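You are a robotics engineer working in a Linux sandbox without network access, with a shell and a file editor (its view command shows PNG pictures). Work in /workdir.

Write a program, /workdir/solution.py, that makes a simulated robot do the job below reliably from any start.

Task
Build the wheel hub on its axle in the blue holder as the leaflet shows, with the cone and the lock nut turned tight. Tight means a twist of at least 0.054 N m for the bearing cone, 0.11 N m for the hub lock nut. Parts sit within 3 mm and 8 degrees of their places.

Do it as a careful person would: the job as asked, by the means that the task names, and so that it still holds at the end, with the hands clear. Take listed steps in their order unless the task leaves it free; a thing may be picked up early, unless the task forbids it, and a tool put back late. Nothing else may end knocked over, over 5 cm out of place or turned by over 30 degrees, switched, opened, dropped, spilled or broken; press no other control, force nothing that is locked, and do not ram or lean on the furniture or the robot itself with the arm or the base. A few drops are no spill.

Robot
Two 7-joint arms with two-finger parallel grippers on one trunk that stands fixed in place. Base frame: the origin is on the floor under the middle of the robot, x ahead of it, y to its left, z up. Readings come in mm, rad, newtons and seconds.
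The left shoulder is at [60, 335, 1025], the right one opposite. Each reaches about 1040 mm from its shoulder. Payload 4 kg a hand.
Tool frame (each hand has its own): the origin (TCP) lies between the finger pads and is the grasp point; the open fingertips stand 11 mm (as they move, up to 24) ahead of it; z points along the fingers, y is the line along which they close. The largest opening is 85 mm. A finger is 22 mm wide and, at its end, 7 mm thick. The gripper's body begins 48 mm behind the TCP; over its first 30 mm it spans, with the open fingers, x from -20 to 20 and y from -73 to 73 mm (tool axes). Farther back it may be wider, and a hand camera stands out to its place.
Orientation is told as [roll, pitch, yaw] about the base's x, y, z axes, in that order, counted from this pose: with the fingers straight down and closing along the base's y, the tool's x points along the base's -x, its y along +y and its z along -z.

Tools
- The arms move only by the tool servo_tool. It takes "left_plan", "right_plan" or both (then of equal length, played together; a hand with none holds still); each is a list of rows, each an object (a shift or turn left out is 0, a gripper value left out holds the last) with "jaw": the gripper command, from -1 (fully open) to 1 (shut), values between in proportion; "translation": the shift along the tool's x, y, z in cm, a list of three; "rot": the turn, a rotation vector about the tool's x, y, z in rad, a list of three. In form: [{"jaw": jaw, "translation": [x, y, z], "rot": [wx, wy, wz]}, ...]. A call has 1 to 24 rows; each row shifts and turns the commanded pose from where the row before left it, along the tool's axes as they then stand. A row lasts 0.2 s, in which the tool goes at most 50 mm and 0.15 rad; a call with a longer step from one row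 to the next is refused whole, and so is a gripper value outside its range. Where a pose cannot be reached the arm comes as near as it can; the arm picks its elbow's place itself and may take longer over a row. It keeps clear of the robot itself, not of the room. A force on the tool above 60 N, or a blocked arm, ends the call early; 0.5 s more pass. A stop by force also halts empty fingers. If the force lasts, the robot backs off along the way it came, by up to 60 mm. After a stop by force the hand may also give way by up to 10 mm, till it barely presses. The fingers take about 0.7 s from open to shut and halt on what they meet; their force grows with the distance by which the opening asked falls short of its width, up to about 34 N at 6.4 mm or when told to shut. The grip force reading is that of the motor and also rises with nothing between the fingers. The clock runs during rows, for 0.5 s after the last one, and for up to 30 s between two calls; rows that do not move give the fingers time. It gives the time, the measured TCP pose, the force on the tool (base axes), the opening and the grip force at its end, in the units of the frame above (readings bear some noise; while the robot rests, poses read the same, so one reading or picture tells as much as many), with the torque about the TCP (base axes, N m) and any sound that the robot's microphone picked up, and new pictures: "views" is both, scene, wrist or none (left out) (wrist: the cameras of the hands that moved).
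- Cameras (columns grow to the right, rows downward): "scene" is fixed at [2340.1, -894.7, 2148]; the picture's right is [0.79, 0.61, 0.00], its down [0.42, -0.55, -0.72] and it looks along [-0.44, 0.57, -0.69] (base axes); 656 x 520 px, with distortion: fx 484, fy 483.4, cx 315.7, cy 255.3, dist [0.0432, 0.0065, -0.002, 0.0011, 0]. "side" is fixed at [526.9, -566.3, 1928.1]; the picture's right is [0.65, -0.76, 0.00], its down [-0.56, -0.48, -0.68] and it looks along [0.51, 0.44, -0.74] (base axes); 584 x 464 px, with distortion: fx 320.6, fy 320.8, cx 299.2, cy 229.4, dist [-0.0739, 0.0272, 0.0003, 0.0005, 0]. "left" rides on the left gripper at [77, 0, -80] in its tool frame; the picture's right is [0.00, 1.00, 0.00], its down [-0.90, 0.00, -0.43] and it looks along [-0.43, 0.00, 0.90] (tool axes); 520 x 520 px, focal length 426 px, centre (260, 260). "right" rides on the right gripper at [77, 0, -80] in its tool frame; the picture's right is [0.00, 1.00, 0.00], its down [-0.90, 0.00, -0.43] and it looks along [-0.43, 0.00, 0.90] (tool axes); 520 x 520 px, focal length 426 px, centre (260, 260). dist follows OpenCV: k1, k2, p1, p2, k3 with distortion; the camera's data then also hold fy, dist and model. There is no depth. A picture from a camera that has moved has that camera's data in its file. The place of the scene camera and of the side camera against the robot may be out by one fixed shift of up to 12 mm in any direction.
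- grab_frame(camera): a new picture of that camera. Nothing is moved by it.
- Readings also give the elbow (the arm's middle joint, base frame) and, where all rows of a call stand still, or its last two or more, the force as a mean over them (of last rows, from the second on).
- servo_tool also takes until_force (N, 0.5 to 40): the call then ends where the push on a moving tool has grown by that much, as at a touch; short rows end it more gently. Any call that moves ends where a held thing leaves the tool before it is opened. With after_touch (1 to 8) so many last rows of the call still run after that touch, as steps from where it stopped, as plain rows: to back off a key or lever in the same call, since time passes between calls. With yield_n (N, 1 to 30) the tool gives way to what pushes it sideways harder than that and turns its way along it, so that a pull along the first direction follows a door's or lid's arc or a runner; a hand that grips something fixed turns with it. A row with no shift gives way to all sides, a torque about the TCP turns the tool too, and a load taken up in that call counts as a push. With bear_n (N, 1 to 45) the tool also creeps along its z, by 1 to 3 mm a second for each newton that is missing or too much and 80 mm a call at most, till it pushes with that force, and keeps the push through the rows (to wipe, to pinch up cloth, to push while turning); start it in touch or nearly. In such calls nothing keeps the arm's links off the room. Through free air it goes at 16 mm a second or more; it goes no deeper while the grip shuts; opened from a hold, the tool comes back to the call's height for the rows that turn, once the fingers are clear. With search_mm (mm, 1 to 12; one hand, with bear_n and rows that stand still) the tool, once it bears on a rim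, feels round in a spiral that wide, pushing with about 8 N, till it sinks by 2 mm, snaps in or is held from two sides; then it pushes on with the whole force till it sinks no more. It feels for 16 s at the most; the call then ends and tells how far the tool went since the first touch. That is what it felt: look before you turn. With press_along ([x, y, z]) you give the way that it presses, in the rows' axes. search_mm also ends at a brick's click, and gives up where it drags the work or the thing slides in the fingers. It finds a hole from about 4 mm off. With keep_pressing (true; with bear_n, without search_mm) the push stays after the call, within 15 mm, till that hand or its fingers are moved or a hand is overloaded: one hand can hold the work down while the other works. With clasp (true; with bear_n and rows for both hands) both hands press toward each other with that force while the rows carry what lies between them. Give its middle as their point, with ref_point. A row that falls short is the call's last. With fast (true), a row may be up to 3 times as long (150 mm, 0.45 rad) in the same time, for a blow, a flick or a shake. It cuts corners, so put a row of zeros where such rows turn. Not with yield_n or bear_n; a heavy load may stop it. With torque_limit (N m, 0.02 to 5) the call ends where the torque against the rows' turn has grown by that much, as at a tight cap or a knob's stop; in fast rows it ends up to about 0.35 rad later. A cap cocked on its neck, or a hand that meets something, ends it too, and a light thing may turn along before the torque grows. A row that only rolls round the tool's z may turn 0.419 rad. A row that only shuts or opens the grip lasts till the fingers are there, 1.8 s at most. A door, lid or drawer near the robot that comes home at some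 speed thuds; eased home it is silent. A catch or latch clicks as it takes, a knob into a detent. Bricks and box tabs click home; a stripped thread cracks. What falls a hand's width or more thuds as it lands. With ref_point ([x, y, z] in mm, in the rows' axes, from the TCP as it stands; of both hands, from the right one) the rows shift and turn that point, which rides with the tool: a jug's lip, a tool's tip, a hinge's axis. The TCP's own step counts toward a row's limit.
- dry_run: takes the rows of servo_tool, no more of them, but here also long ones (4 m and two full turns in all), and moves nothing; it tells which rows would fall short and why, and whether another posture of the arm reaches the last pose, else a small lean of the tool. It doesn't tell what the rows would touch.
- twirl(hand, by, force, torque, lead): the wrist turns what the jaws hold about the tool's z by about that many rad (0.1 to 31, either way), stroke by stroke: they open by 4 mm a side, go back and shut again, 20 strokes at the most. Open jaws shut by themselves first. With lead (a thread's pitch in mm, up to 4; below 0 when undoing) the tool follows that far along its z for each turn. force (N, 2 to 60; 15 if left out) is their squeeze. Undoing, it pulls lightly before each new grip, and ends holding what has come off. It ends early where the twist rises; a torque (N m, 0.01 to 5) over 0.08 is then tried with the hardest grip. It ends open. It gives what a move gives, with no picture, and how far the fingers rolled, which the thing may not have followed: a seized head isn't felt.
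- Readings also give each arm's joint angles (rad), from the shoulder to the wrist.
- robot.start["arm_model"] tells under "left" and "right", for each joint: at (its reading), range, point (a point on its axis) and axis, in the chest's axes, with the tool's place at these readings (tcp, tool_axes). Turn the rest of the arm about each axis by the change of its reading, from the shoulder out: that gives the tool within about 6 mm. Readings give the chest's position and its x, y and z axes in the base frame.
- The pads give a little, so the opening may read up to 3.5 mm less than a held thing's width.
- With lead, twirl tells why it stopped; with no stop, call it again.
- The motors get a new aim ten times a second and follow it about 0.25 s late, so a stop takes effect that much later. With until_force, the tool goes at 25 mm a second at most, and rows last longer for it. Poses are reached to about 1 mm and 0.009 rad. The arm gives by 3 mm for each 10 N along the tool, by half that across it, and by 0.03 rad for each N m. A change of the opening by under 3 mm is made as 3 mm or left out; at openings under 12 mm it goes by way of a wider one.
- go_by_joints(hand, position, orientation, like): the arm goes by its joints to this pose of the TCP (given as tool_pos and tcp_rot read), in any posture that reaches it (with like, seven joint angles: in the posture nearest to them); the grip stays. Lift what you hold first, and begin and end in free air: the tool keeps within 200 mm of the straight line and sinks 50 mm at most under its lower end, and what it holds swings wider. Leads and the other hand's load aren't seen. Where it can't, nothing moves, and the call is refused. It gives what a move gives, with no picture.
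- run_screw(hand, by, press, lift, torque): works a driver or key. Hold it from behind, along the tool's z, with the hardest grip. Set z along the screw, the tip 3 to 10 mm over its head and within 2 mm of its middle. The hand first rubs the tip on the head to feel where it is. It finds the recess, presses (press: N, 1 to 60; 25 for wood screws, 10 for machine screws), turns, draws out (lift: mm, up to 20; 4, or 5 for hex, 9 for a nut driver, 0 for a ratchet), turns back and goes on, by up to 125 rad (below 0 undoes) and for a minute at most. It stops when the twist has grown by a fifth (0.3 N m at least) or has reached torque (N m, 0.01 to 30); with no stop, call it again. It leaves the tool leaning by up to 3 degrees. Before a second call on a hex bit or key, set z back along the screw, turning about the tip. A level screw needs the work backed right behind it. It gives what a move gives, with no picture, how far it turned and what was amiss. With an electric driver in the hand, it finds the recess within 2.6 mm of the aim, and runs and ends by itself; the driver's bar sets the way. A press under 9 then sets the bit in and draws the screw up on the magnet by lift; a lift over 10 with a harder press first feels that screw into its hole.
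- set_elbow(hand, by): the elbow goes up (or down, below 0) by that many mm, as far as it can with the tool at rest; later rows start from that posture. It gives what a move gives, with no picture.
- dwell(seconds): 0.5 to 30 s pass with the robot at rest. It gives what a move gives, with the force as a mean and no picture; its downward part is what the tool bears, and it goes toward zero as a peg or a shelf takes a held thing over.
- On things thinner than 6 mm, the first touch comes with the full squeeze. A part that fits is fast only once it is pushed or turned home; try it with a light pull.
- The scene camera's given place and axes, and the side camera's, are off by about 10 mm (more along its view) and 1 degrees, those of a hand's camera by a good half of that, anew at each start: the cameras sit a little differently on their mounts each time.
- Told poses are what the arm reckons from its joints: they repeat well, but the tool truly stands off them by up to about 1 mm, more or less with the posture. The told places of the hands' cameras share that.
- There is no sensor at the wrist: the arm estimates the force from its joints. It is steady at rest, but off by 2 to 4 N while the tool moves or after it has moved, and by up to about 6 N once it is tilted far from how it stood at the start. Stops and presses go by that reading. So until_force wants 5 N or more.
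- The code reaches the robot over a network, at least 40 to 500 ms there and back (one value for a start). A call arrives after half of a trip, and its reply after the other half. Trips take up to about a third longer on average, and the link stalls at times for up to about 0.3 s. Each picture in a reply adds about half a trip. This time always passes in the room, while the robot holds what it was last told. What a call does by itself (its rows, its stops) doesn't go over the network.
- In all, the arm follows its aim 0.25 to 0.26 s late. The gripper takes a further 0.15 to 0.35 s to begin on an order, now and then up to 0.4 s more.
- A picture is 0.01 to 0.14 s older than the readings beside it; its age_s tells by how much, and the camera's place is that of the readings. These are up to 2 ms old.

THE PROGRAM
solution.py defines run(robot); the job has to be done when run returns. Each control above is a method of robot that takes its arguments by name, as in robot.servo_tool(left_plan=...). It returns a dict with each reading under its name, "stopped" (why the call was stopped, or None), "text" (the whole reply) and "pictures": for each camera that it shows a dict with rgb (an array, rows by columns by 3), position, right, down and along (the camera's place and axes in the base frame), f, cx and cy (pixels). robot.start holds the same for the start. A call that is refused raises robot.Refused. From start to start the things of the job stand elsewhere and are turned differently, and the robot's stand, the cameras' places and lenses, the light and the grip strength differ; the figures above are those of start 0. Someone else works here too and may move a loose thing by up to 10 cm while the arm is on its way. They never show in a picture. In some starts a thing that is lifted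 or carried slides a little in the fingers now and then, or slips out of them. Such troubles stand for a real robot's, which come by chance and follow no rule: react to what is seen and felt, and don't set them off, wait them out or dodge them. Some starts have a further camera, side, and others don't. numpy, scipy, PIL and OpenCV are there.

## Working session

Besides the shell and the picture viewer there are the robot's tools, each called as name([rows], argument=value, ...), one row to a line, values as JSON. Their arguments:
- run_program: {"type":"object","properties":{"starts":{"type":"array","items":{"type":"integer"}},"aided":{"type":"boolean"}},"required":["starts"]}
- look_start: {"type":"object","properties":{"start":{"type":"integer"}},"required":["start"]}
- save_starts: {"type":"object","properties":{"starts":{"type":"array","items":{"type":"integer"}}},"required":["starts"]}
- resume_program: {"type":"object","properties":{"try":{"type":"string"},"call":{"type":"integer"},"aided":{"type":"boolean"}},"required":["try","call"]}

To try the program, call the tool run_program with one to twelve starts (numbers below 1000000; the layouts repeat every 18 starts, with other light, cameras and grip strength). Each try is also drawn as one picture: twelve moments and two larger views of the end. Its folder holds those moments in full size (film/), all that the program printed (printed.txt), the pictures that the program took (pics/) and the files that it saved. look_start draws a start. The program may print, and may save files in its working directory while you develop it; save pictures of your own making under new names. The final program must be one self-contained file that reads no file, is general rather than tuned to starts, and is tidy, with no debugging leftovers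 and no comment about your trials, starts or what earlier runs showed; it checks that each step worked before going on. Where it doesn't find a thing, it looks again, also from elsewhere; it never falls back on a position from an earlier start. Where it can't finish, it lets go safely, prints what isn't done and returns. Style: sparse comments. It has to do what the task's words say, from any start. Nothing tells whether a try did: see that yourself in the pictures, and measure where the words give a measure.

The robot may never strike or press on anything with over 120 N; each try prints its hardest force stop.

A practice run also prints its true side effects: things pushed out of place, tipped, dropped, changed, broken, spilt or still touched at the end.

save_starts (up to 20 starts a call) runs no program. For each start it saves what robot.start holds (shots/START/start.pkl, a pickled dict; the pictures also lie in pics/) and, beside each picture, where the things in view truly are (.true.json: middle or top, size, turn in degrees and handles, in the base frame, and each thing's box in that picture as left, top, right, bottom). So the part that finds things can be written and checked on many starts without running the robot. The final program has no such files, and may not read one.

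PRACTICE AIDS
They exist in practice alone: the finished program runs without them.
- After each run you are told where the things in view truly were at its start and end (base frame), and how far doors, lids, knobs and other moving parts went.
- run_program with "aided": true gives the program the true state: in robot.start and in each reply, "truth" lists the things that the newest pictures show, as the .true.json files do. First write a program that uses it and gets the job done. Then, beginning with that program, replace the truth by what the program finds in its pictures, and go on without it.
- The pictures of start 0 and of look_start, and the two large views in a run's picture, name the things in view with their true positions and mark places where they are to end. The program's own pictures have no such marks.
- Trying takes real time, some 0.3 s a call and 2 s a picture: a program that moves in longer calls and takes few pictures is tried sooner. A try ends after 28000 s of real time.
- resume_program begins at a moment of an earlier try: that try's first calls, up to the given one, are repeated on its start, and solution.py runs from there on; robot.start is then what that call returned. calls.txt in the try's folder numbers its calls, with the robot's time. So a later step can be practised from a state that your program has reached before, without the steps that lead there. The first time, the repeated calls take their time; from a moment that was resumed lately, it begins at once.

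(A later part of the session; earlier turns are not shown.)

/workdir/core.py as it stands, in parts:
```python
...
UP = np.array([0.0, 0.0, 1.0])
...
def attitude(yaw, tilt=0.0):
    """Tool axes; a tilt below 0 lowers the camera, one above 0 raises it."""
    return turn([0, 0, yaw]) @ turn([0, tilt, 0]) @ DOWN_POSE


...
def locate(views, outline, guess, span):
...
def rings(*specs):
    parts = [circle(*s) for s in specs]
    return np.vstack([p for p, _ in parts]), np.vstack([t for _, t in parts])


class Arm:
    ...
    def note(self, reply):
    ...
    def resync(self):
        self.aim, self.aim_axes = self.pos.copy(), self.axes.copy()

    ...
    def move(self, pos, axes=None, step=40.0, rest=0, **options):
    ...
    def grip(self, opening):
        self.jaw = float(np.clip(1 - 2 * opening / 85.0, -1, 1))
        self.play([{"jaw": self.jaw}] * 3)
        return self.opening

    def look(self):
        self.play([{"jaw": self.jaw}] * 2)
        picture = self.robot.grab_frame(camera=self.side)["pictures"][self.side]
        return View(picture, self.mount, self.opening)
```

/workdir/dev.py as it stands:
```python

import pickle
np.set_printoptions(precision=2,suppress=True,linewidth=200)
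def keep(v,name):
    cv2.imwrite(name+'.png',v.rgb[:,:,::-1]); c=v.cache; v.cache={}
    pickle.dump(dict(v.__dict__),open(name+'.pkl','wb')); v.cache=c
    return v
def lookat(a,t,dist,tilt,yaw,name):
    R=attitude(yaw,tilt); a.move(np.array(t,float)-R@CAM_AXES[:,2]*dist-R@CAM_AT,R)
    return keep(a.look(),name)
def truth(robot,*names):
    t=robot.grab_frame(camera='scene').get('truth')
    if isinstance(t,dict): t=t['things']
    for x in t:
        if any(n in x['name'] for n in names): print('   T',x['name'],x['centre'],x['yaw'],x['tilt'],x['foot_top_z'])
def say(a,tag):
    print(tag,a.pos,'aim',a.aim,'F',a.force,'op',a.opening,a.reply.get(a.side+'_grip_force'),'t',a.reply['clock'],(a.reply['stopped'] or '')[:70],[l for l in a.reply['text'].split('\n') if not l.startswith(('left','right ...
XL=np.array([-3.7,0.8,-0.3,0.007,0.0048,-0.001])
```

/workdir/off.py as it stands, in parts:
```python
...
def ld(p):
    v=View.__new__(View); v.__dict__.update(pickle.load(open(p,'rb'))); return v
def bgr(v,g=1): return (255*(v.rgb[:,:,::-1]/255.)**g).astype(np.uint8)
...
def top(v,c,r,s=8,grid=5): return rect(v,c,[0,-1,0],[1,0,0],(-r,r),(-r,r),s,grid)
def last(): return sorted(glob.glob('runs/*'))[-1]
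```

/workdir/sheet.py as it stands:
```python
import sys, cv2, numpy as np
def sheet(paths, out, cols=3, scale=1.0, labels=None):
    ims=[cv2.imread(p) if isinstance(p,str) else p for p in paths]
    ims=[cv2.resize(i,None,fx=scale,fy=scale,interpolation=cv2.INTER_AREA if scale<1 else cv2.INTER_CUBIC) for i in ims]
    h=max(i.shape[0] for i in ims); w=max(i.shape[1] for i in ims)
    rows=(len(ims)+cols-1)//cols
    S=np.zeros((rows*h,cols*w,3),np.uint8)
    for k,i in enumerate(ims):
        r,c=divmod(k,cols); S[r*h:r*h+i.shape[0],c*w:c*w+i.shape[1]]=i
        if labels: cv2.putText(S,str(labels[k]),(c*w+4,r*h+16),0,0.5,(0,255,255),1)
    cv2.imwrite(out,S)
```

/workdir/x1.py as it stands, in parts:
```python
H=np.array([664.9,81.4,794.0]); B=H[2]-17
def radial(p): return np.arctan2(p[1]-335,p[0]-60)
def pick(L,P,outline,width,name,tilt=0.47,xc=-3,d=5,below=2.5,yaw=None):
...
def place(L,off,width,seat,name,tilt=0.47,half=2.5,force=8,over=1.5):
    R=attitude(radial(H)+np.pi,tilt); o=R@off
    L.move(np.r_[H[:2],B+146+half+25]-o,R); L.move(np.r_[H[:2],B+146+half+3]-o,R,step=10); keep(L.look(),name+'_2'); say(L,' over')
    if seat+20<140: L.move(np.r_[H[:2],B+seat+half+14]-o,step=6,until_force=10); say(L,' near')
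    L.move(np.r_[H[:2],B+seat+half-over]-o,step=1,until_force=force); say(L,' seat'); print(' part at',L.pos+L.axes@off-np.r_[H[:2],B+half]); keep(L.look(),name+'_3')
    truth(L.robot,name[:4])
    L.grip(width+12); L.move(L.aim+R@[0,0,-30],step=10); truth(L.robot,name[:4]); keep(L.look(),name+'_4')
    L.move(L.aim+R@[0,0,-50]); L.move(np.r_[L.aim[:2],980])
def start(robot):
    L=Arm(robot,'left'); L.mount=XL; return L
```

```bash
cd /workdir; head -22 runs/008_start3/printed.txt | cut -c1-150; tail -2 runs/008_start3/calls.txt; python3 -c "
from off import *
r=last()
ims=[bgr(ld(f'runs/007_start3/{n}.pkl')) for n in ['ring1_0','ring1_2','ring1_3','cage1_4']]+[bgr(ld(f'{r}/{n}.pkl')) for n in ['shell_0','shell_2','shell_3','cage2_3','cage2_4','ring2_3','ring2_4','side']]
sheet(ims,'v/a.png',4,0.8)
"
```

```text
shell at [562.93 127.7  815.  ] 0.46786169286793794
 down [561.7 127.6 811.7] aim [561.56 127.7  811.25] F [-0.2 -2.3 -0.4] op 68.4 0.0 t 104.2  []
 grip [561.7 127.6 812. ] aim [561.56 127.7  811.25] F [-0.2 -2.4 -0.1] op 55.6 30.3 t 106.3  []
 off [-0.25 -0.11  7.6 ]
 over [664.8  81.7 995. ] aim [663.69  81.79 995.99] F [-0.6 -1.1 -0.9] op 55.6 31.0 t 113.3  []
   T hub shell [666.0, 81.0, 966.0] 132.0 0 [933.0, 1000.0]
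 near [664.2  81.2 894.7] aim [663.69  81.79 894.99] F [-1.4 -1.4 -1.4] op 55.6 30.4 t 119.2  []
   T hub shell [665.0, 81.0, 866.0] 132.0 0 [833.0, 899.0]
 seat [664.1  81.3 878.3] aim [663.69  81.79 875.99] F [-1.4 -2.6  2. ] op 55.6 30.8 t 123.6  []
[ 0.41 -0.49 38.31]
   T ball cage [666.0, 80.0, 823.0] -88.0 0 [820.0, 827.0]
   T hub shell [666.0, 81.0, 850.0] 132.0 0 [816.0, 883.0]
   T ball cage [656.0, -136.0, 771.0] -102.0 0 [768.0, 775.0]
   T hub shell [665.0, 80.0, 850.0] 132.0 0 [817.0, 883.0]
   T ball cage [656.0, -136.0, 771.0] -102.0 0 [768.0, 775.0]
   T dust ring [608.0, -126.0, 770.0] -102.0 0 [768.0, 773.0]
   T bearing cone [560.0, 26.0, 761.0] 83.0 0 [750.0, 772.0]
cage2 at [ 656.38 -134.89  771.  ] 0.551248319611784
 down [ 652.  -131.6  788.4] aim [ 652.07 -131.49  788.43] F [ 1.5 -0.7 -0.5] op 39.5 0.0 t 136.5  []
 grip [ 652.1 -131.6  788.5] aim [ 652.07 -131.49  788.43] F [ 1.5 -0.6 -0.2] op 28.1 30.9 t 138.1  []
 off [-3.   -0.05 18.07]
 over [659.7  83.1 946.9] aim [659.81  83.48 946.97] F [ 0.8 -1.6 -1.2] op 28.1 30.4 t 148.0  []
162 198.8 s servo_tool
163 198.9 s grab_frame
```

View /workdir/v/a.png

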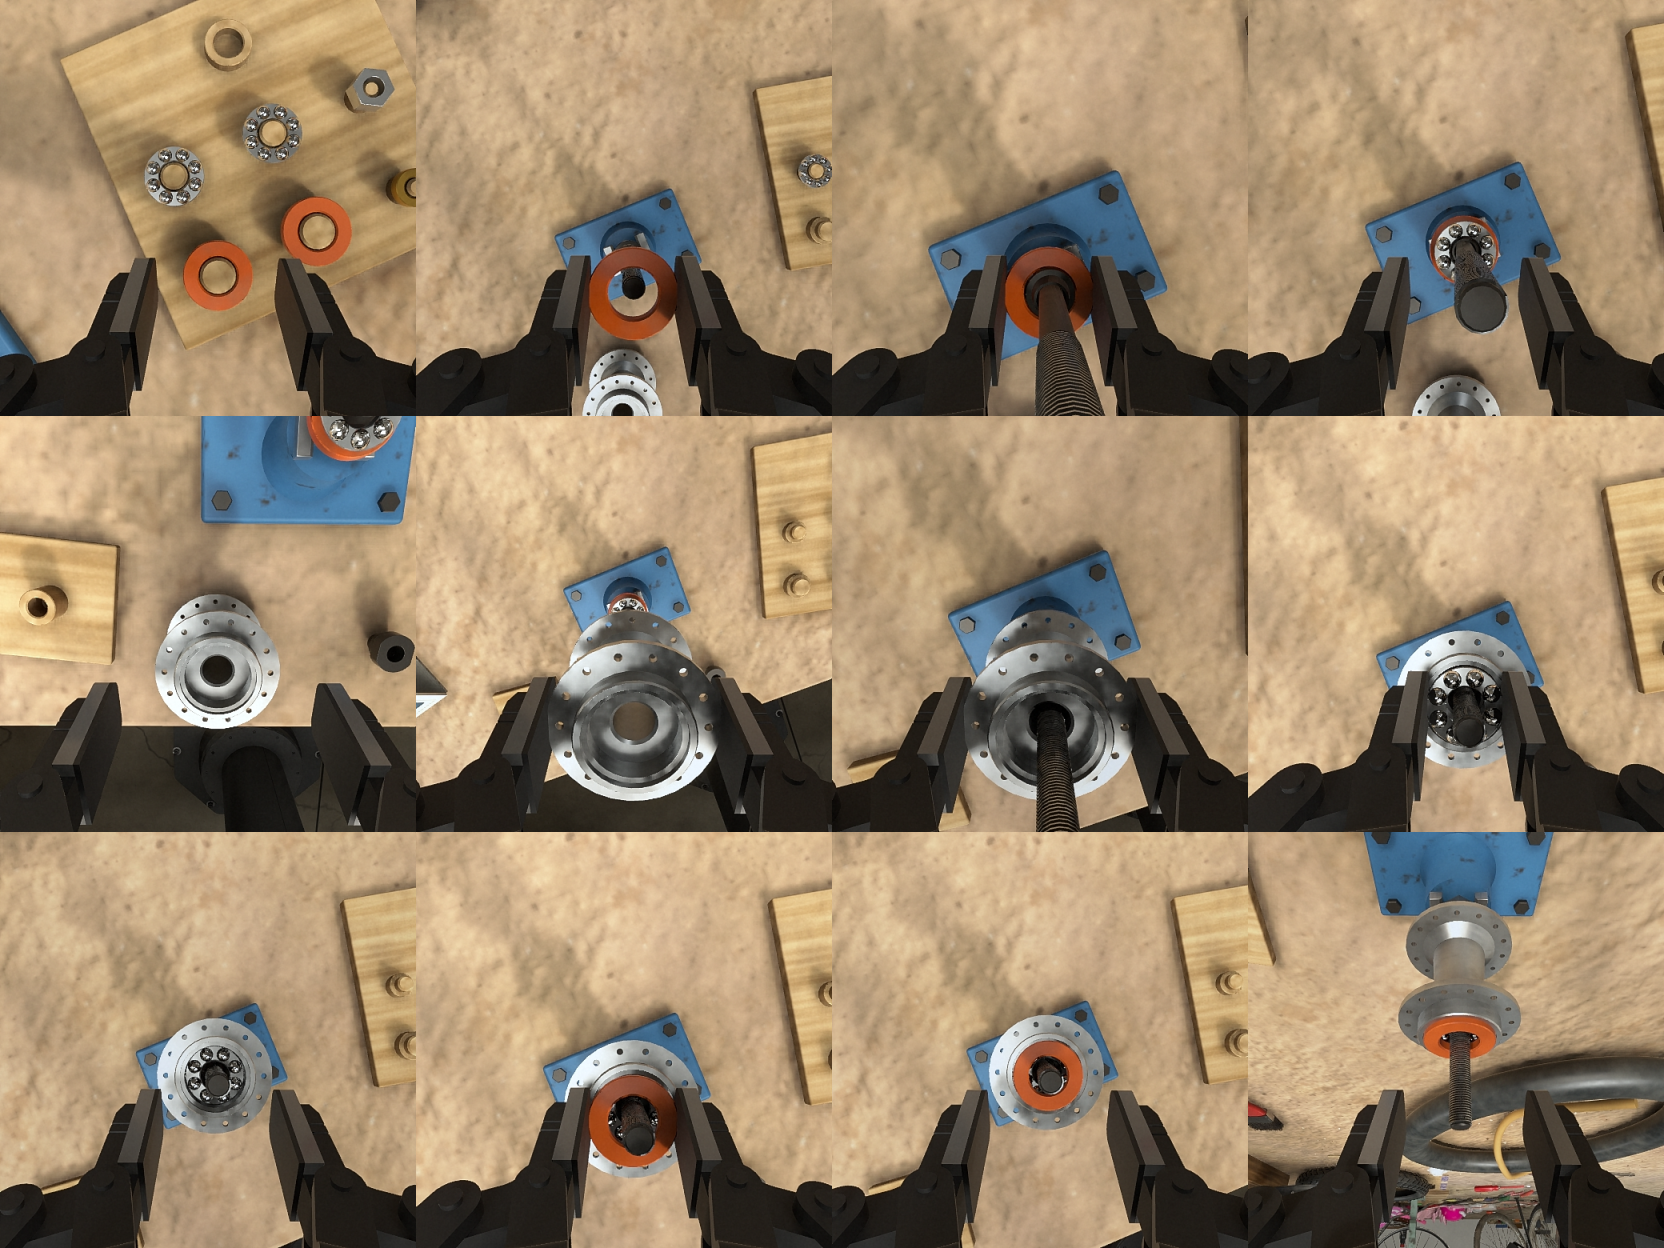

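```bash
cd /workdir; cat > e8.py <<'E'
def run(robot):
    L=start(robot)
    L.move([560,60,1000],attitude(1.5));L.move([560,60,1000],attitude(3.0))
    off=pick(L,[560,28,771],rings((4.8,0)),19,'cone',tilt=0,xc=0,d=4.5,below=4,yaw=np.radians(173))
    R=attitude(np.pi+0.4); o=R@off-[0,0,18]
    L.move(np.r_[L.aim[:2],985]);L.move(np.r_[H[:2],B+146+15]-o,R);L.move(np.r_[H[:2],B+146+2]-o,R,step=5,rest=2); say(L,' over'); truth(robot,'bearing'); keep(L.look(),'cone_2')
    L.move(np.r_[H[:2],B+146-25]-o,step=1.2,until_force=8); say(L,' on'); print(L.pos+o-np.r_[H[:2],B+146]); truth(robot,'bearing'); keep(L.look(),'cone_3')
    for i in range(2):
        L.note(robot.twirl(hand='left',by=6.28,lead=1.0,torque=0.07)); say(L,'tw'); truth(robot,'bearing','axle')
    print(L.reply['text'])
    keep(L.look(),'cone_4')
E
cat core.py dev.py x1.py e8.py > solution.py
```

```text
(no output)
```

resume_program(try="runs/008_start3", call=158, aided=true)

```text
start 3: the program ran to its end; ended at 257 s after 30 calls; force stops 0; side effects: hb axle is still touched; picture: runs/009_start3/film.png
truly, at the start (base frame, mm): hub axle middle [586.0, 219.0, 833.0], turned -96.0 degrees; dust ring middle [618.0, -77.0, 770.0], turned -102.0 degrees; ball cage middle [667.0, -88.0, 771.0], turned -102.0 degrees; hub shell middle [563.0, 127.0, 783.0], turned 154.0 degrees; ball cage middle [656.0, -137.0, 771.0], turned -102.0 degrees; dust ring middle [607.0, -126.0, 770.0], turned -102.0 degrees; brass spacer middle [597.0, -175.0, 770.0], turned -102.0 degrees; bearing cone middle [560.0, 26.0, 761.0], turned 83.0 degrees; hub lock nut middle [646.0, -186.0, 772.0], turned -102.0 degrees; axle block middle [586.0, 219.0, 764.0], turned -96.0 degrees; hub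 parts board middle [656.0, -137.0, 762.0], turned -102.0 degrees; leaflet middle [688.0, 522.0, 883.0], turned -77.0 degrees; hand brush middle [750.0, -350.0, 789.0], turned 5.0 degrees
truly, at the end (base frame, mm): hub axle middle [665.0, 81.0, 850.0], turned -93.0 degrees; hub shell middle [666.0, 81.0, 850.0], turned 128.0 degrees; dust ring middle [665.0, 81.0, 883.0], turned -92.0 degrees; brass spacer middle [597.0, -174.0, 770.0], turned -102.0 degrees; bearing cone middle [666.0, 81.0, 887.0], turned -90.0 degrees; hub lock nut middle [646.0, -185.0, 772.0], turned -102.0 degrees; axle block middle [586.0, 219.0, 764.0], turned -96.0 degrees; hub parts board middle [657.0, -136.0, 762.0], turned -102.0 degrees
cone at [560.    27.52 771.  ] 0.8762428324337094
 down [560.3  28.3 786.2] aim [560.    27.52 786.04] F [-0.5 -1.5 -0.6] op 31.2 0.0 t 203.5  []
 grip [561.3  28.2 786.3] aim [560.    27.52 786.04] F [-0.3 -2.3  0. ] op 21.3 30.9 t 205.0  []
 off [-1.24  0.87 19.3 ]
 over [666.3  82.4 963.3] aim [665.71  82.69 962.3 ] F [-2.5 -2.   2. ] op 21.3 31.3 t 213.5  []
   T bearing cone [666.0, 82.0, 938.0] 114.0 0 [927.0, 949.0]
 on [666.   82.5 935.8] aim [665.71  82.69 935.3 ] F [-0.8 -2.9 -0.8] op 21.3 31.3 t 219.8  []
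[  0.29  -0.19 -24.5 ]
   T bearing cone [665.0, 82.0, 910.0] 114.0 0 [899.0, 922.0]
tw [667.1  81.8 932.3] aim [665.71  82.69 935.3 ] F [ 1.4 -2.2 -0.7] op 8.8 31.2 t 243.3 the grip shut on nothing ['fingers rolled: 3.665', 'strokes: 2']
   T hub axle [666.0, 81.0, 850.0] -90.0 1 [777.0, 923.0]
   T bearing cone [666.0, 82.0, 888.0] -87.0 1 [876.0, 899.0]
   T axle block [586.0, 219.0, 764.0] -96.0 0 [750.0, 777.0]
tw [666.9  81.4 932.4] aim [665.71  82.69 935.3 ] F [ 0.  -1.8  0.2] op 14.8 0.0 t 254.9 the twist at the wrist rose to the torque asked for ['fingers rolled: 0.035', 'strokes: 2']
   T hub axle [665.0, 80.0, 850.0] -93.0 0 [777.0, 923.0]
   T bearing cone [665.0, 80.0, 887.0] -90.0 0 [876.0, 898.0]
   T axle block [586.0, 219.0, 764.0] -96.0 0 [750.0, 777.0]
clock: 254.9
left_tool_pos: [666.9, 81.4, 932.4]
left_tcp_rot: [0.004, 0.005, 2.758]
left_ft_force: [0.0, -1.8, 0.2]
left_mean force: [-0.06, -1.81, 0.21]
left_ft_torque: [0.43, -0.16, 0.01]
left_opening: 14.8
left_grip_force: 0.0
left_joint angles: [0.396, 0.944, 0.035, 0.719, -0.033, 1.471, 0.01]
left_elbow: [377.0, 203.0, 1271.1]
right_tool_pos: [380.5, -449.5, 1099.4]
right_tcp_rot: [0.0, 0.0, -0.002]
right_ft_force: [-1.0, 1.0, -1.1]
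right_mean force: [-1.01, 1.04, -1.11]
right_ft_torque: [-0.07, -0.1, 0.09]
right_opening: 85.3
right_grip_force: 0.1
right_joint angles: [-1.388, 0.613, -1.777, 1.587, 0.602, 1.674, 2.779]
right_elbow: [90.1, -565.1, 1373.0]
chest position: [0.1, -0.1, 1024.8]
chest axes: [[1.0, 0.0, 0.0], [0.0, 1.0, 0.0], [0.0, 0.0, 1.0]]
head pan, tilt: [0.07, 0.846]
fingers rolled: 0.035
strokes: 2
stopped: the twist at the wrist rose to the torque asked for
```

```bash
cd /workdir; tail -12 runs/009_start3/calls.txt; cat > e9.py <<'E'
def run(robot):
    L=start(robot); L.jaw=1
    L.move(L.aim+[-0.4,0,-32],step=1.5,until_force=7); say(L,' on'); truth(robot,'bearing'); keep(L.look(),'cone_3')
    L.grip(30); L.move(L.aim+[0,0,2.5]); say(L,'regrip'); truth(robot,'bearing')
    for i in range(7):
        L.note(robot.twirl(hand='left',by=6.28,lead=1.0,torque=0.075)); say(L,'tw'); print(L.reply['left_ft_torque'],L.reply['left_tcp_rot']); truth(robot,'bearing','hub axle')
        if L.reply['stopped']: break
    keep(L.look(),'cone_4')
E
cat core.py dev.py x1.py e9.py > solution.py
```

```text
177 214.5 s servo_tool
178 214.6 s grab_frame
179 219.8 s servo_tool
180 219.8 s grab_frame
181 220.8 s servo_tool
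182 220.8 s grab_frame
183 243.3 s twirl
184 243.3 s grab_frame
185 254.9 s twirl
186 254.9 s grab_frame
187 256.5 s servo_tool
188 256.6 s grab_frame
```

resume_program(try="runs/009_start3", call=181, aided=true)

```text
start 3: the program ran to its end; ended at 355 s after 17 calls; force stops 0; side effects: none; picture: runs/010_start3/film.png
truly, at the start (base frame, mm): hub axle middle [586.0, 219.0, 833.0], turned -96.0 degrees; dust ring middle [618.0, -77.0, 770.0], turned -102.0 degrees; ball cage middle [667.0, -88.0, 771.0], turned -102.0 degrees; hub shell middle [563.0, 127.0, 783.0], turned 154.0 degrees; ball cage middle [656.0, -137.0, 771.0], turned -102.0 degrees; dust ring middle [607.0, -126.0, 770.0], turned -102.0 degrees; brass spacer middle [597.0, -175.0, 770.0], turned -102.0 degrees; bearing cone middle [560.0, 26.0, 761.0], turned 83.0 degrees; hub lock nut middle [646.0, -186.0, 772.0], turned -102.0 degrees; axle block middle [586.0, 219.0, 764.0], turned -96.0 degrees; hub parts board middle [656.0, -137.0, 762.0], turned -102.0 degrees; leaflet middle [688.0, 522.0, 883.0], turned -77.0 degrees; hand brush middle [750.0, -350.0, 789.0], turned 5.0 degrees
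truly, at the end (base frame, mm): hub axle middle [665.0, 80.0, 850.0], turned -93.0 degrees; hub shell middle [665.0, 80.0, 850.0], turned 128.0 degrees; dust ring middle [664.0, 80.0, 883.0], turned -90.0 degrees; brass spacer middle [597.0, -174.0, 770.0], turned -102.0 degrees; bearing cone middle [665.0, 80.0, 883.0], turned 116.0 degrees; hub lock nut middle [646.0, -185.0, 772.0], turned -102.0 degrees; axle block middle [586.0, 219.0, 764.0], turned -96.0 degrees; hub parts board middle [657.0, -136.0, 762.0], turned -102.0 degrees; leaflet middle [688.0, 522.0, 883.0], turned -77.0 degrees
 on [666.7  81.8 913.9] aim [666.7  81.8 913.9] F [-0.1 -0.5  1.6] op 21.3 30.5 t 225.1 stopped in row 19 (left hand): the force on the tool changed by as muc []
   T bearing cone [666.0, 81.0, 888.0] 114.0 1 [877.0, 900.0]
regrip [667.   83.  916.3] aim [666.7  81.8 916.4] F [ 0.5 -1.7  0. ] op 29.9 0.1 t 228.5  []
   T bearing cone [666.0, 80.0, 887.0] 115.0 0 [876.0, 898.0]
tw [663.6  80.4 915.7] aim [666.7  81.8 916.4] F [-2.7 -2.  -2.6] op 32.0 0.0 t 251.1  ['fingers rolled: 6.283', 'strokes: 3']
[0.33, -0.38, -0.13] [0.0, -0.007, 0.403]
   T hub axle [664.0, 80.0, 850.0] -95.0 0 [777.0, 923.0]
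   T bearing cone [664.0, 80.0, 886.0] 116.0 0 [875.0, 897.0]
tw [663.3  80.1 915.4] aim [666.7  81.8 916.4] F [-2.7 -1.1  1.2] op 32.0 0.0 t 282.5  ['fingers rolled: 6.283', 'strokes: 3']
[0.11, -0.54, 0.02] [-0.005, -0.002, 0.405]
   T hub axle [664.0, 80.0, 850.0] -95.0 0 [777.0, 923.0]
   T bearing cone [664.0, 80.0, 885.0] 116.0 0 [874.0, 896.0]
tw [664.5  80.6 914.7] aim [666.7  81.8 916.4] F [-0.4 -2.   0. ] op 32.0 0.1 t 313.9  ['fingers rolled: 6.283', 'strokes: 3']
[0.29, 0.02, -0.14] [-0.014, 0.004, 0.405]
   T hub axle [664.0, 80.0, 850.0] -95.0 0 [777.0, 923.0]
   T bearing cone [664.0, 80.0, 884.0] 117.0 0 [873.0, 895.0]
tw [664.4  82.  914.6] aim [666.7  81.8 916.4] F [-0.8 -2.8  0.3] op 32.0 0.2 t 353.3 the twist at the wrist rose to the torque asked for ['fingers rolled: 5.655', 'strokes: 4']
[0.26, -0.16, 0.01] [-0.014, 0.007, 1.417]
   T hub axle [665.0, 80.0, 850.0] -93.0 0 [777.0, 923.0]
   T bearing cone [665.0, 80.0, 883.0] 116.0 0 [872.0, 894.0]
```

```bash
cd /workdir; tail -4 runs/010_start3/calls.txt
cat > e10.py <<'E'
def run(robot):
    L=start(robot); L.jaw=1-2*32/85
    for tq in (0.075,0.1,0.13,0.17,0.22,0.3,0.4,0.6,1.0):
        L.note(robot.twirl(hand='left',by=1.5,lead=1.0,torque=tq)); say(L,'tw %.2f'%tq); truth(robot,'bearing','hub axle')
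E
cat core.py dev.py x1.py e10.py > solution.py
```

```text
195 353.3 s twirl
196 353.4 s grab_frame
197 354.9 s servo_tool
198 354.9 s grab_frame
```

resume_program(try="runs/010_start3", call=197, aided=true)

```text
start 3: the program ran to its end; ended at 491 s after 18 calls; force stops 0; side effects: none; picture: runs/011_start3/film.png
truly, at the start (base frame, mm): hub axle middle [586.0, 219.0, 833.0], turned -96.0 degrees; dust ring middle [618.0, -77.0, 770.0], turned -102.0 degrees; ball cage middle [667.0, -88.0, 771.0], turned -102.0 degrees; hub shell middle [563.0, 127.0, 783.0], turned 154.0 degrees; ball cage middle [656.0, -137.0, 771.0], turned -102.0 degrees; dust ring middle [607.0, -126.0, 770.0], turned -102.0 degrees; brass spacer middle [597.0, -175.0, 770.0], turned -102.0 degrees; bearing cone middle [560.0, 26.0, 761.0], turned 83.0 degrees; hub lock nut middle [646.0, -186.0, 772.0], turned -102.0 degrees; axle block middle [586.0, 219.0, 764.0], turned -96.0 degrees; hub parts board middle [656.0, -137.0, 762.0], turned -102.0 degrees; leaflet middle [688.0, 522.0, 883.0], turned -77.0 degrees; hand brush middle [750.0, -350.0, 789.0], turned 5.0 degrees
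truly, at the end (base frame, mm): hub axle middle [665.0, 80.0, 850.0], turned -95.0 degrees; hub shell middle [665.0, 81.0, 850.0], turned 129.0 degrees; ball cage middle [665.0, 80.0, 876.0], turned -96.0 degrees; dust ring middle [665.0, 80.0, 883.0], turned -81.0 degrees; brass spacer middle [597.0, -174.0, 770.0], turned -102.0 degrees; bearing cone middle [665.0, 80.0, 883.0], turned 110.0 degrees; hub lock nut middle [646.0, -185.0, 772.0], turned -102.0 degrees; axle block middle [586.0, 219.0, 764.0], turned -96.0 degrees; hub parts board middle [657.0, -136.0, 762.0], turned -102.0 degrees; leaflet middle [688.0, 522.0, 883.0], turned -77.0 degrees
tw 0.07 [664.5  82.6 914.8] aim [664.4  82.  914.7] F [-0.8 -1.7 -2. ] op 31.7 0.0 t 366.3 the twist at the wrist rose to the torque asked for ['fingers rolled: 0.035', 'strokes: 2']
   T hub axle [665.0, 80.0, 850.0] -92.0 0 [777.0, 923.0]
   T bearing cone [665.0, 80.0, 883.0] 112.0 0 [872.0, 894.0]
tw 0.10 [664.9  82.5 915. ] aim [664.4  82.  914.7] F [-1.1 -1.1 -0.7] op 32.0 0.0 t 378.4 the twist at the wrist rose to the torque asked for ['fingers rolled: 0.035', 'strokes: 2']
   T hub axle [665.0, 80.0, 850.0] -95.0 0 [777.0, 923.0]
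   T bearing cone [665.0, 80.0, 883.0] 110.0 0 [872.0, 894.0]
tw 0.13 [665.3  82.5 915.4] aim [664.4  82.  914.7] F [-1.6 -1.9  0.9] op 32.0 0.1 t 389.7 the twist at the wrist rose to the torque asked for ['fingers rolled: 0.035', 'strokes: 2']
   T hub axle [665.0, 80.0, 850.0] -95.0 0 [777.0, 923.0]
   T bearing cone [665.0, 80.0, 883.0] 110.0 0 [872.0, 894.0]
tw 0.17 [664.8  82.7 918.4] aim [664.4  82.  914.7] F [-1.9 -1.2 -0.9] op 8.8 30.9 t 408.3 the grip shut on nothing ['fingers rolled: 1.047', 'strokes: 1']
   T hub axle [665.0, 80.0, 850.0] -95.0 1 [777.0, 923.0]
   T bearing cone [664.0, 81.0, 884.0] 110.0 1 [872.0, 895.0]
tw 0.22 [663.8  81.7 918.5] aim [664.4  82.  914.7] F [-1.1 -2.   0.7] op 14.8 0.0 t 422.9  ['fingers rolled: 1.501', 'strokes: 2']
   T hub axle [665.0, 80.0, 850.0] -95.0 0 [777.0, 923.0]
   T bearing cone [665.0, 80.0, 883.0] 110.0 0 [872.0, 894.0]
tw 0.30 [663.8  82.  918.8] aim [664.4  82.  914.7] F [-0.2 -1.4 -0.7] op 14.8 0.0 t 436.5  ['fingers rolled: 1.501', 'strokes: 2']
   T hub axle [665.0, 80.0, 850.0] -95.0 0 [777.0, 923.0]
   T bearing cone [665.0, 80.0, 883.0] 110.0 0 [872.0, 894.0]
tw 0.40 [663.6  82.  918.7] aim [664.4  82.  914.7] F [-2.3 -0.1 -0.7] op 14.8 0.1 t 456.9  ['fingers rolled: 1.501', 'strokes: 2']
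   T hub axle [665.0, 80.0, 850.0] -95.0 0 [777.0, 923.0]
   T bearing cone [665.0, 80.0, 883.0] 110.0 0 [872.0, 894.0]
tw 0.60 [663.6  82.1 919. ] aim [664.4  82.  914.7] F [-0.2 -1.4  0. ] op 14.8 0.0 t 470.7  ['fingers rolled: 1.501', 'strokes: 2']
   T hub axle [665.0, 80.0, 850.0] -95.0 0 [777.0, 923.0]
   T bearing cone [665.0, 80.0, 883.0] 110.0 0 [872.0, 894.0]
tw 1.00 [664.2  82.  919.7] aim [664.4  82.  914.7] F [ 0.4 -0.5 -1.5] op 14.8 0.1 t 490.9  ['fingers rolled: 1.501', 'strokes: 2']
   T hub axle [665.0, 80.0, 850.0] -95.0 0 [777.0, 923.0]
   T bearing cone [665.0, 80.0, 883.0] 110.0 0 [872.0, 894.0]
```

```bash
cd /workdir; cat > e10.py <<'E'
def run(robot):
    L=start(robot); L.jaw=1-2*32/85
    for tq in (0.1,0.13,0.17,0.22,0.3,0.4,0.6,1.0):
        L.resync(); L.move([664.9,81.6,910.5],attitude(3.3))
        L.note(robot.twirl(hand='left',by=1.0,lead=1.0,torque=tq)); say(L,'tw %.2f'%tq); print(L.reply['left_tcp_rot']); truth(robot,'bearing','hub axle')
E
cat core.py dev.py x1.py e10.py > solution.py
```

```text
(no output)
```

resume_program(try="runs/010_start3", call=197, aided=true)

```text
start 3: the program ran to its end; ended at 452 s after 24 calls; force stops 0; side effects: none; picture: runs/012_start3/film.png
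truly, at the start (base frame, mm): hub axle middle [586.0, 219.0, 833.0], turned -96.0 degrees; dust ring middle [618.0, -77.0, 770.0], turned -102.0 degrees; ball cage middle [667.0, -88.0, 771.0], turned -102.0 degrees; hub shell middle [563.0, 127.0, 783.0], turned 154.0 degrees; ball cage middle [656.0, -137.0, 771.0], turned -102.0 degrees; dust ring middle [607.0, -126.0, 770.0], turned -102.0 degrees; brass spacer middle [597.0, -175.0, 770.0], turned -102.0 degrees; bearing cone middle [560.0, 26.0, 761.0], turned 83.0 degrees; hub lock nut middle [646.0, -186.0, 772.0], turned -102.0 degrees; axle block middle [586.0, 219.0, 764.0], turned -96.0 degrees; hub parts board middle [656.0, -137.0, 762.0], turned -102.0 degrees; leaflet middle [688.0, 522.0, 883.0], turned -77.0 degrees; hand brush middle [750.0, -350.0, 789.0], turned 5.0 degrees
truly, at the end (base frame, mm): hub axle middle [665.0, 80.0, 850.0], turned -95.0 degrees; hub shell middle [665.0, 80.0, 850.0], turned 127.0 degrees; dust ring middle [665.0, 80.0, 883.0], turned -94.0 degrees; brass spacer middle [597.0, -174.0, 770.0], turned -102.0 degrees; bearing cone middle [665.0, 80.0, 883.0], turned 110.0 degrees; hub lock nut middle [646.0, -185.0, 772.0], turned -102.0 degrees; axle block middle [586.0, 219.0, 764.0], turned -96.0 degrees; hub parts board middle [657.0, -136.0, 762.0], turned -102.0 degrees; leaflet middle [688.0, 522.0, 883.0], turned -77.0 degrees
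tw 0.10 [664.1  81.5 910.2] aim [664.9  81.6 910.5] F [ 0.  -1.1 -0.2] op 31.7 0.0 t 370.4 the twist at the wrist rose to the torque asked for ['fingers rolled: 0.035', 'strokes: 2']
[-0.005, 0.002, 3.138]
   T hub axle [665.0, 80.0, 850.0] -95.0 0 [777.0, 923.0]
   T bearing cone [665.0, 80.0, 883.0] 110.0 0 [872.0, 894.0]
tw 0.13 [664.4  82.  910.5] aim [664.9  81.6 910.5] F [ 0.4 -1.3  0. ] op 31.7 0.1 t 383.0 the twist at the wrist rose to the torque asked for ['fingers rolled: 0.035', 'strokes: 2']
[0.0, 0.005, -3.108]
   T hub axle [665.0, 80.0, 850.0] -95.0 0 [777.0, 923.0]
   T bearing cone [665.0, 80.0, 883.0] 110.0 0 [872.0, 894.0]
tw 0.17 [664.6  81.4 910.1] aim [664.9  81.6 910.5] F [-1.9 -2.5 -0.6] op 32.0 0.1 t 395.2 the twist at the wrist rose to the torque asked for ['fingers rolled: 0.035', 'strokes: 2']
[-0.004, 0.0, 3.129]
   T hub axle [665.0, 80.0, 850.0] -95.0 0 [777.0, 923.0]
   T bearing cone [665.0, 80.0, 883.0] 110.0 0 [872.0, 894.0]
tw 0.22 [664.9  81.2 910.4] aim [664.9  81.6 910.5] F [ 0.2  0.4 -0.8] op 32.0 0.2 t 408.3 the twist at the wrist rose to the torque asked for ['fingers rolled: 0.035', 'strokes: 2']
[-0.004, 0.005, 3.093]
   T hub axle [665.0, 80.0, 850.0] -95.0 0 [777.0, 923.0]
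   T bearing cone [665.0, 80.0, 883.0] 110.0 0 [872.0, 894.0]
tw 0.30 [664.9  81.7 910. ] aim [664.9  81.6 910.5] F [-1.1 -1.7  0.9] op 32.0 0.0 t 423.1 the twist at the wrist rose to the torque asked for ['fingers rolled: 0.646', 'strokes: 2']
[0.004, 0.004, 2.564]
   T hub axle [665.0, 80.0, 850.0] -95.0 0 [777.0, 923.0]
   T bearing cone [665.0, 80.0, 883.0] 110.0 0 [872.0, 894.0]
tw 0.40 [664.   81.8 910.6] aim [664.9  81.6 910.5] F [ 0.7 -2.9 -0.1] op 32.0 0.0 t 432.7  ['fingers rolled: 0.995', 'strokes: 1']
[-0.002, 0.002, 2.293]
   T hub axle [665.0, 80.0, 850.0] -95.0 0 [777.0, 923.0]
   T bearing cone [665.0, 80.0, 883.0] 110.0 0 [872.0, 894.0]
tw 0.60 [665.3  81.  910.1] aim [664.9  81.6 910.5] F [ 0.5 -0.4 -0.4] op 32.0 0.1 t 442.6  ['fingers rolled: 0.995', 'strokes: 1']
[0.004, -0.007, 2.299]
   T hub axle [665.0, 80.0, 850.0] -95.0 0 [777.0, 923.0]
   T bearing cone [665.0, 80.0, 883.0] 110.0 0 [872.0, 894.0]
tw 1.00 [664.1  82.  910. ] aim [664.9  81.6 910.5] F [-0.7 -1.3 -1.5] op 32.0 0.1 t 451.5  ['fingers rolled: 0.995', 'strokes: 1']
[0.004, 0.005, 2.3]
   T hub axle [665.0, 80.0, 850.0] -95.0 0 [777.0, 923.0]
   T bearing cone [665.0, 80.0, 883.0] 110.0 0 [872.0, 894.0]
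```

```bash
cd /workdir; sed -n 197,204p runs/012_start3/calls.txt; cat > e11.py <<'E'
def axtop(L,name):
    v=lookat(L,np.r_[H[:2],B+146],150,0.47,radial(H)+np.pi,name)
    P,s=locate([v],rings((4.2,0)),np.r_[H[:2],B+145.5],[3,3,0]); print('axle top',P,s); return P
def run(robot):
    global H
    L=start(robot); L.jaw=1-2*32/85
    L.move(L.aim+[0,0,60]); H0=H.copy()
    H[:2]=axtop(L,'top1')[:2]
    off=pick(L,[597.5,-173,772],rings((9,0),(5,0)),18,'spacer'); place(L,off,18,118,'spacer')
    H[:2]=axtop(L,'top2')[:2]
    off=pick(L,[646,-184,775],rings((5,0)),17,'nut',below=3.5,yaw=np.radians(-12-60+180+60-0)-0*1.047); place(L,off,17,122,'nut',half=4.5)
    H[:2]=axtop(L,'top3')[:2]
E
cat core.py dev.py x1.py e11.py | sed 's/name\[:4\]/name[:3]/g' > solution.py; python3 -c "
import numpy as np; print(np.degrees(np.arctan2(-184-335,646-60))+180)"
```

```text
197 354.9 s servo_tool
198 358.4 s servo_tool
199 370.4 s twirl
200 370.4 s grab_frame
201 371.4 s servo_tool
202 383.0 s twirl
203 383.1 s grab_frame
204 383.8 s servo_tool
138.46979476014667
```

resume_program(try="runs/012_start3", call=202, aided=true)

```text
start 3: the program ran to its end; ended at 446 s after 65 calls; force stops 0; side effects: hb nut on the floor; picture: runs/013_start3/film.png
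truly, at the start (base frame, mm): hub axle middle [586.0, 219.0, 833.0], turned -96.0 degrees; dust ring middle [618.0, -77.0, 770.0], turned -102.0 degrees; ball cage middle [667.0, -88.0, 771.0], turned -102.0 degrees; hub shell middle [563.0, 127.0, 783.0], turned 154.0 degrees; ball cage middle [656.0, -137.0, 771.0], turned -102.0 degrees; dust ring middle [607.0, -126.0, 770.0], turned -102.0 degrees; brass spacer middle [597.0, -175.0, 770.0], turned -102.0 degrees; bearing cone middle [560.0, 26.0, 761.0], turned 83.0 degrees; hub lock nut middle [646.0, -186.0, 772.0], turned -102.0 degrees; axle block middle [586.0, 219.0, 764.0], turned -96.0 degrees; hub parts board middle [656.0, -137.0, 762.0], turned -102.0 degrees; leaflet middle [688.0, 522.0, 883.0], turned -77.0 degrees; hand brush middle [750.0, -350.0, 789.0], turned 5.0 degrees
truly, at the end (base frame, mm): hub axle middle [665.0, 80.0, 850.0], turned -95.0 degrees; hub shell middle [665.0, 80.0, 850.0], turned 127.0 degrees; dust ring middle [665.0, 80.0, 883.0], turned -93.0 degrees; brass spacer middle [663.0, 78.0, 921.0], turned -58.0 degrees; bearing cone middle [665.0, 80.0, 883.0], turned 110.0 degrees; hub lock nut middle [339.0, -435.0, 8.0], turned 163.0 degrees; axle block middle [586.0, 219.0, 764.0], turned -96.0 degrees; hub parts board middle [657.0, -135.0, 762.0], turned -102.0 degrees
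axle top [662.81  77.13 922.5 ] 0.3022891519229119
spacer at [ 597.11 -173.18  772.  ] 0.74174293453326
 down [ 592.8 -168.4  787.8] aim [ 592.93 -169.23  787.44] F [-0.4 -1.1 -2.1] op 31.7 0.0 t 393.6  []
 grip [ 592.8 -168.4  787.9] aim [ 592.93 -169.23  787.44] F [-0.5 -1.2 -2. ] op 17.9 30.5 t 395.1  []
 off [-2.59  0.47 19.31]
 over [657.4  80.2 947.1] aim [657.08  80.1  946.89] F [ 0.8 -0.5  0.4] op 17.7 30.6 t 403.5  []
 near [658.2  79.4 941.9] aim [658.2  79.4 941.9] F [-0.5 -2.4 -0.9] op 17.7 31.1 t 405.1 stopped in row 3 (left hand): the force on the tool changed by as much []
 seat [657.9  80.3 941.9] aim [657.9  80.3 941.9] F [-0.7 -2.7 -1.3] op 17.7 31.1 t 407.6 stopped in row 10 (left hand): the force on the tool changed by as muc []
 part at [  0.82   0.16 144.01]
   T brass spacer [663.0, 78.0, 925.0] -74.0 3 [922.0, 928.0]
   T brass spacer [663.0, 78.0, 921.0] -57.0 50 [910.0, 932.0]
axle top [662.56  78.91 922.5 ] 0.5903862842453161
nut at [ 645.75 -183.57  775.  ] 0.8232222641310276
 down [ 639.2 -182.1  788.7] aim [ 640.12 -182.37  789.45] F [-1.  -2.4 -1.9] op 30.4 0.0 t 422.9  []
 grip [ 639.3 -182.1  788.8] aim [ 640.12 -182.37  789.45] F [-1.  -2.1 -1.7] op 17.2 30.5 t 424.5  []
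 off [-1.86  0.1  18.43]
 over [655.7  80.6 948.6] aim [656.45  81.62 947.77] F [ 0.8 -2.1  0.7] op 16.9 30.7 t 434.0  []
 seat [656.7  80.5 947.7] aim [656.7  80.5 947.7] F [ 0.  -1.6 -0.7] op 16.9 30.8 t 436.5 stopped in row 9 (left hand): the force on the tool changed by as much []
 part at [  0.31  -1.12 148.95]
   T hub lock nut [661.0, 79.0, 932.0] -113.0 1 [928.0, 937.0]
   T hub lock nut [339.0, -435.0, 8.0] 163.0 90 [0.0, 17.0]
axle top [662.56  79.3  922.5 ] 0.6286389233946467
```

```bash
cd /workdir; python3 -c "
from off import *
r=last()
ims=[top(ld(f'{r}/top1.pkl'),(664.9,81.4,922.5),20,9)]+[cv2.resize(bgr(ld(f'{r}/{n}.pkl'),0.7)[280:440,180:340],(360,360),interpolation=cv2.INTER_CUBIC) for n in ['spacer_2','spacer_3','spacer_4']]
sheet(ims,'v/a.png',4)
"; sed -n 203,216p runs/013_start3/calls.txt
```

```text
203 383.9 s servo_tool
204 385.6 s servo_tool
205 386.6 s servo_tool
206 386.6 s grab_frame
207 387.5 s servo_tool
208 389.4 s servo_tool
209 390.8 s servo_tool
210 391.7 s servo_tool
211 391.7 s grab_frame
212 393.6 s servo_tool
213 395.1 s servo_tool
214 396.2 s servo_tool
215 397.2 s servo_tool
216 398.1 s servo_tool
```

View /workdir/v/a.png

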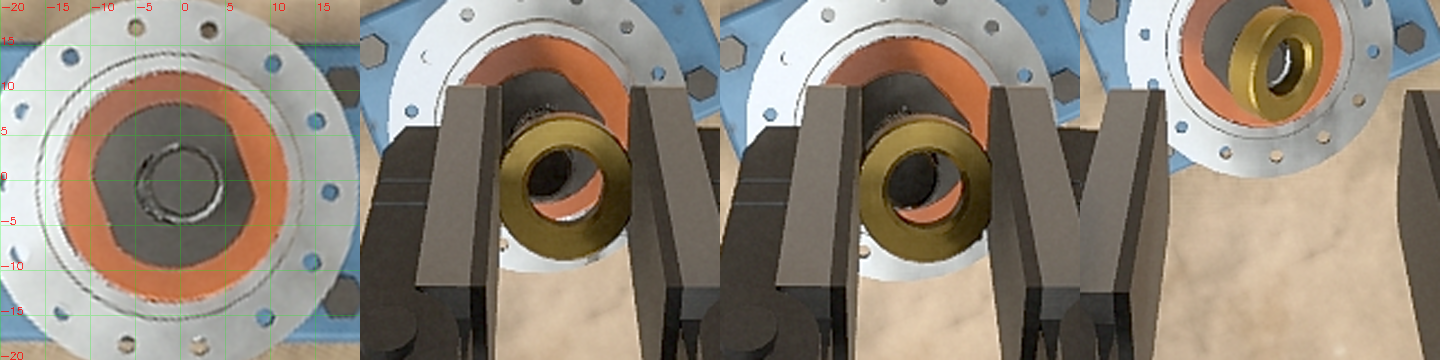

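```bash
cd /workdir
cat > e11.py <<'E'
def run(robot):
    L=start(robot); L.jaw=1-2*32/85
    L.move(L.aim+[0,0,60]); H[:2]=664.5,81.5
    off=pick(L,[597.5,-173,772],rings((9,0),(5,0)),18,'spacer'); place(L,off,18,118,'spacer')
    off=pick(L,[646,-184,775],rings((5,0)),17,'nut',below=3.5,yaw=np.radians(168)); place(L,off,17,122,'nut',half=4.5)
    lookat(L,np.r_[H[:2],905],130,-0.6,0,'side')
E
cat core.py dev.py x1.py e11.py | sed 's/name\[:4\]/name[:3]/g' > solution.py
```

```text
(no output)
```

resume_program(try="runs/012_start3", call=202, aided=true)

```text
start 3: the program ran to its end; ended at 453 s after 60 calls; force stops 0; side effects: none; picture: runs/014_start3/film.png
truly, at the start (base frame, mm): hub axle middle [586.0, 219.0, 833.0], turned -96.0 degrees; dust ring middle [618.0, -77.0, 770.0], turned -102.0 degrees; ball cage middle [667.0, -88.0, 771.0], turned -102.0 degrees; hub shell middle [563.0, 127.0, 783.0], turned 154.0 degrees; ball cage middle [656.0, -137.0, 771.0], turned -102.0 degrees; dust ring middle [607.0, -126.0, 770.0], turned -102.0 degrees; brass spacer middle [597.0, -175.0, 770.0], turned -102.0 degrees; bearing cone middle [560.0, 26.0, 761.0], turned 83.0 degrees; hub lock nut middle [646.0, -186.0, 772.0], turned -102.0 degrees; axle block middle [586.0, 219.0, 764.0], turned -96.0 degrees; hub parts board middle [656.0, -137.0, 762.0], turned -102.0 degrees; leaflet middle [688.0, 522.0, 883.0], turned -77.0 degrees; hand brush middle [750.0, -350.0, 789.0], turned 5.0 degrees
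truly, at the end (base frame, mm): hub axle middle [666.0, 80.0, 850.0], turned -94.0 degrees; hub shell middle [666.0, 80.0, 850.0], turned 128.0 degrees; dust ring middle [666.0, 80.0, 883.0], turned -94.0 degrees; brass spacer middle [666.0, 80.0, 897.0], turned -80.0 degrees; bearing cone middle [666.0, 80.0, 883.0], turned 111.0 degrees; hub lock nut middle [666.0, 80.0, 909.0], turned -113.0 degrees; axle block middle [586.0, 219.0, 764.0], turned -96.0 degrees; hub parts board middle [657.0, -135.0, 762.0], turned -102.0 degrees
spacer at [ 597.18 -173.14  772.  ] 0.7431656878944691
 down [ 592.4 -169.3  787.8] aim [ 593.   -169.19  787.44] F [ 1.  -3.1 -0.4] op 31.7 0.3 t 390.8  []
 grip [ 592.5 -169.3  788. ] aim [ 593.   -169.19  787.44] F [ 1.2 -2.9  0. ] op 17.9 30.4 t 392.5  []
 off [-2.94 -0.41 19.24]
 over [659.1  83.3 946.9] aim [658.72  83.48 946.98] F [-0.8 -1.8  0.6] op 17.9 31.0 t 402.7  []
 near [659.1  83.2 929.4] aim [658.72  83.48 929.98] F [ 0.  -0.7 -0.8] op 17.9 31.3 t 404.0  []
 seat [660.1  82.5 919. ] aim [660.1  82.5 919. ] F [-0.3 -1.3  6.8] op 17.9 30.7 t 407.7  []
 part at [  1.44  -0.98 121.04]
   T brass spacer [666.0, 80.0, 902.0] -81.0 0 [899.0, 904.0]
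   T brass spacer [665.0, 80.0, 897.0] -81.0 0 [894.0, 899.0]
nut at [ 645.82 -183.52  775.  ] 0.8375986709968292
 down [ 638.9 -181.5  789.8] aim [ 640.19 -182.32  789.45] F [ 0.6 -1.5 -1.4] op 29.9 0.1 t 423.1  []
 grip [ 638.9 -181.5  790. ] aim [ 640.19 -182.32  789.45] F [ 1.1 -1.7 -1.2] op 16.9 31.1 t 424.6  []
 off [-1.89  0.53 19.76]
 over [658.2  85.4 949.2] aim [658.    84.79 948.97] F [ 0.1 -0.8 -0.6] op 16.9 30.9 t 432.9  []
 seat [659.6  84.  927.2] aim [659.6  84.  927.2] F [-0.9 -1.1  6.8] op 16.9 30.7 t 439.9  []
 part at [  1.69  -0.9  127.28]
   T hub lock nut [667.0, 81.0, 909.0] -113.0 1 [905.0, 913.0]
   T hub lock nut [666.0, 80.0, 909.0] -113.0 0 [905.0, 913.0]
```

```bash
cd /workdir; tail -5 runs/014_start3/calls.txt; cat > e12.py <<'E'
def run(robot):
    L=start(robot); L.jaw=1-2*30/85; H[:2]=665,81.5
    L.move(np.r_[H[:2],980],attitude(np.pi)); top=912.2
    for i in range(5):
        L.move(np.r_[H[:2],top-5.5+23.6],attitude(np.radians(157)),step=10); say(L,'at')
        L.note(robot.twirl(hand='left',by=4*np.pi,lead=1.0,torque=0.16)); say(L,'tw'); truth(robot,'nut'); L.resync(); L.jaw=1-2*30/85
        top-=L.reply['fingers rolled']/2/np.pi
        if L.reply['stopped']: break
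    for tq in (0.2,0.25,0.3,0.4,0.5,0.7,1.0):
        L.resync(); L.move(np.r_[H[:2],top-5.5+23.6],attitude(2.8))
        L.note(robot.twirl(hand='left',by=1.2,lead=1.0,torque=tq)); say(L,'tw %.2f'%tq); print(L.reply['left_tcp_rot']); truth(robot,'nut','hub axle')
E
cat core.py dev.py x1.py e12.py > solution.py
```

```text
258 446.3 s servo_tool
259 447.1 s servo_tool
260 452.0 s servo_tool
261 452.9 s servo_tool
262 453.0 s grab_frame
```

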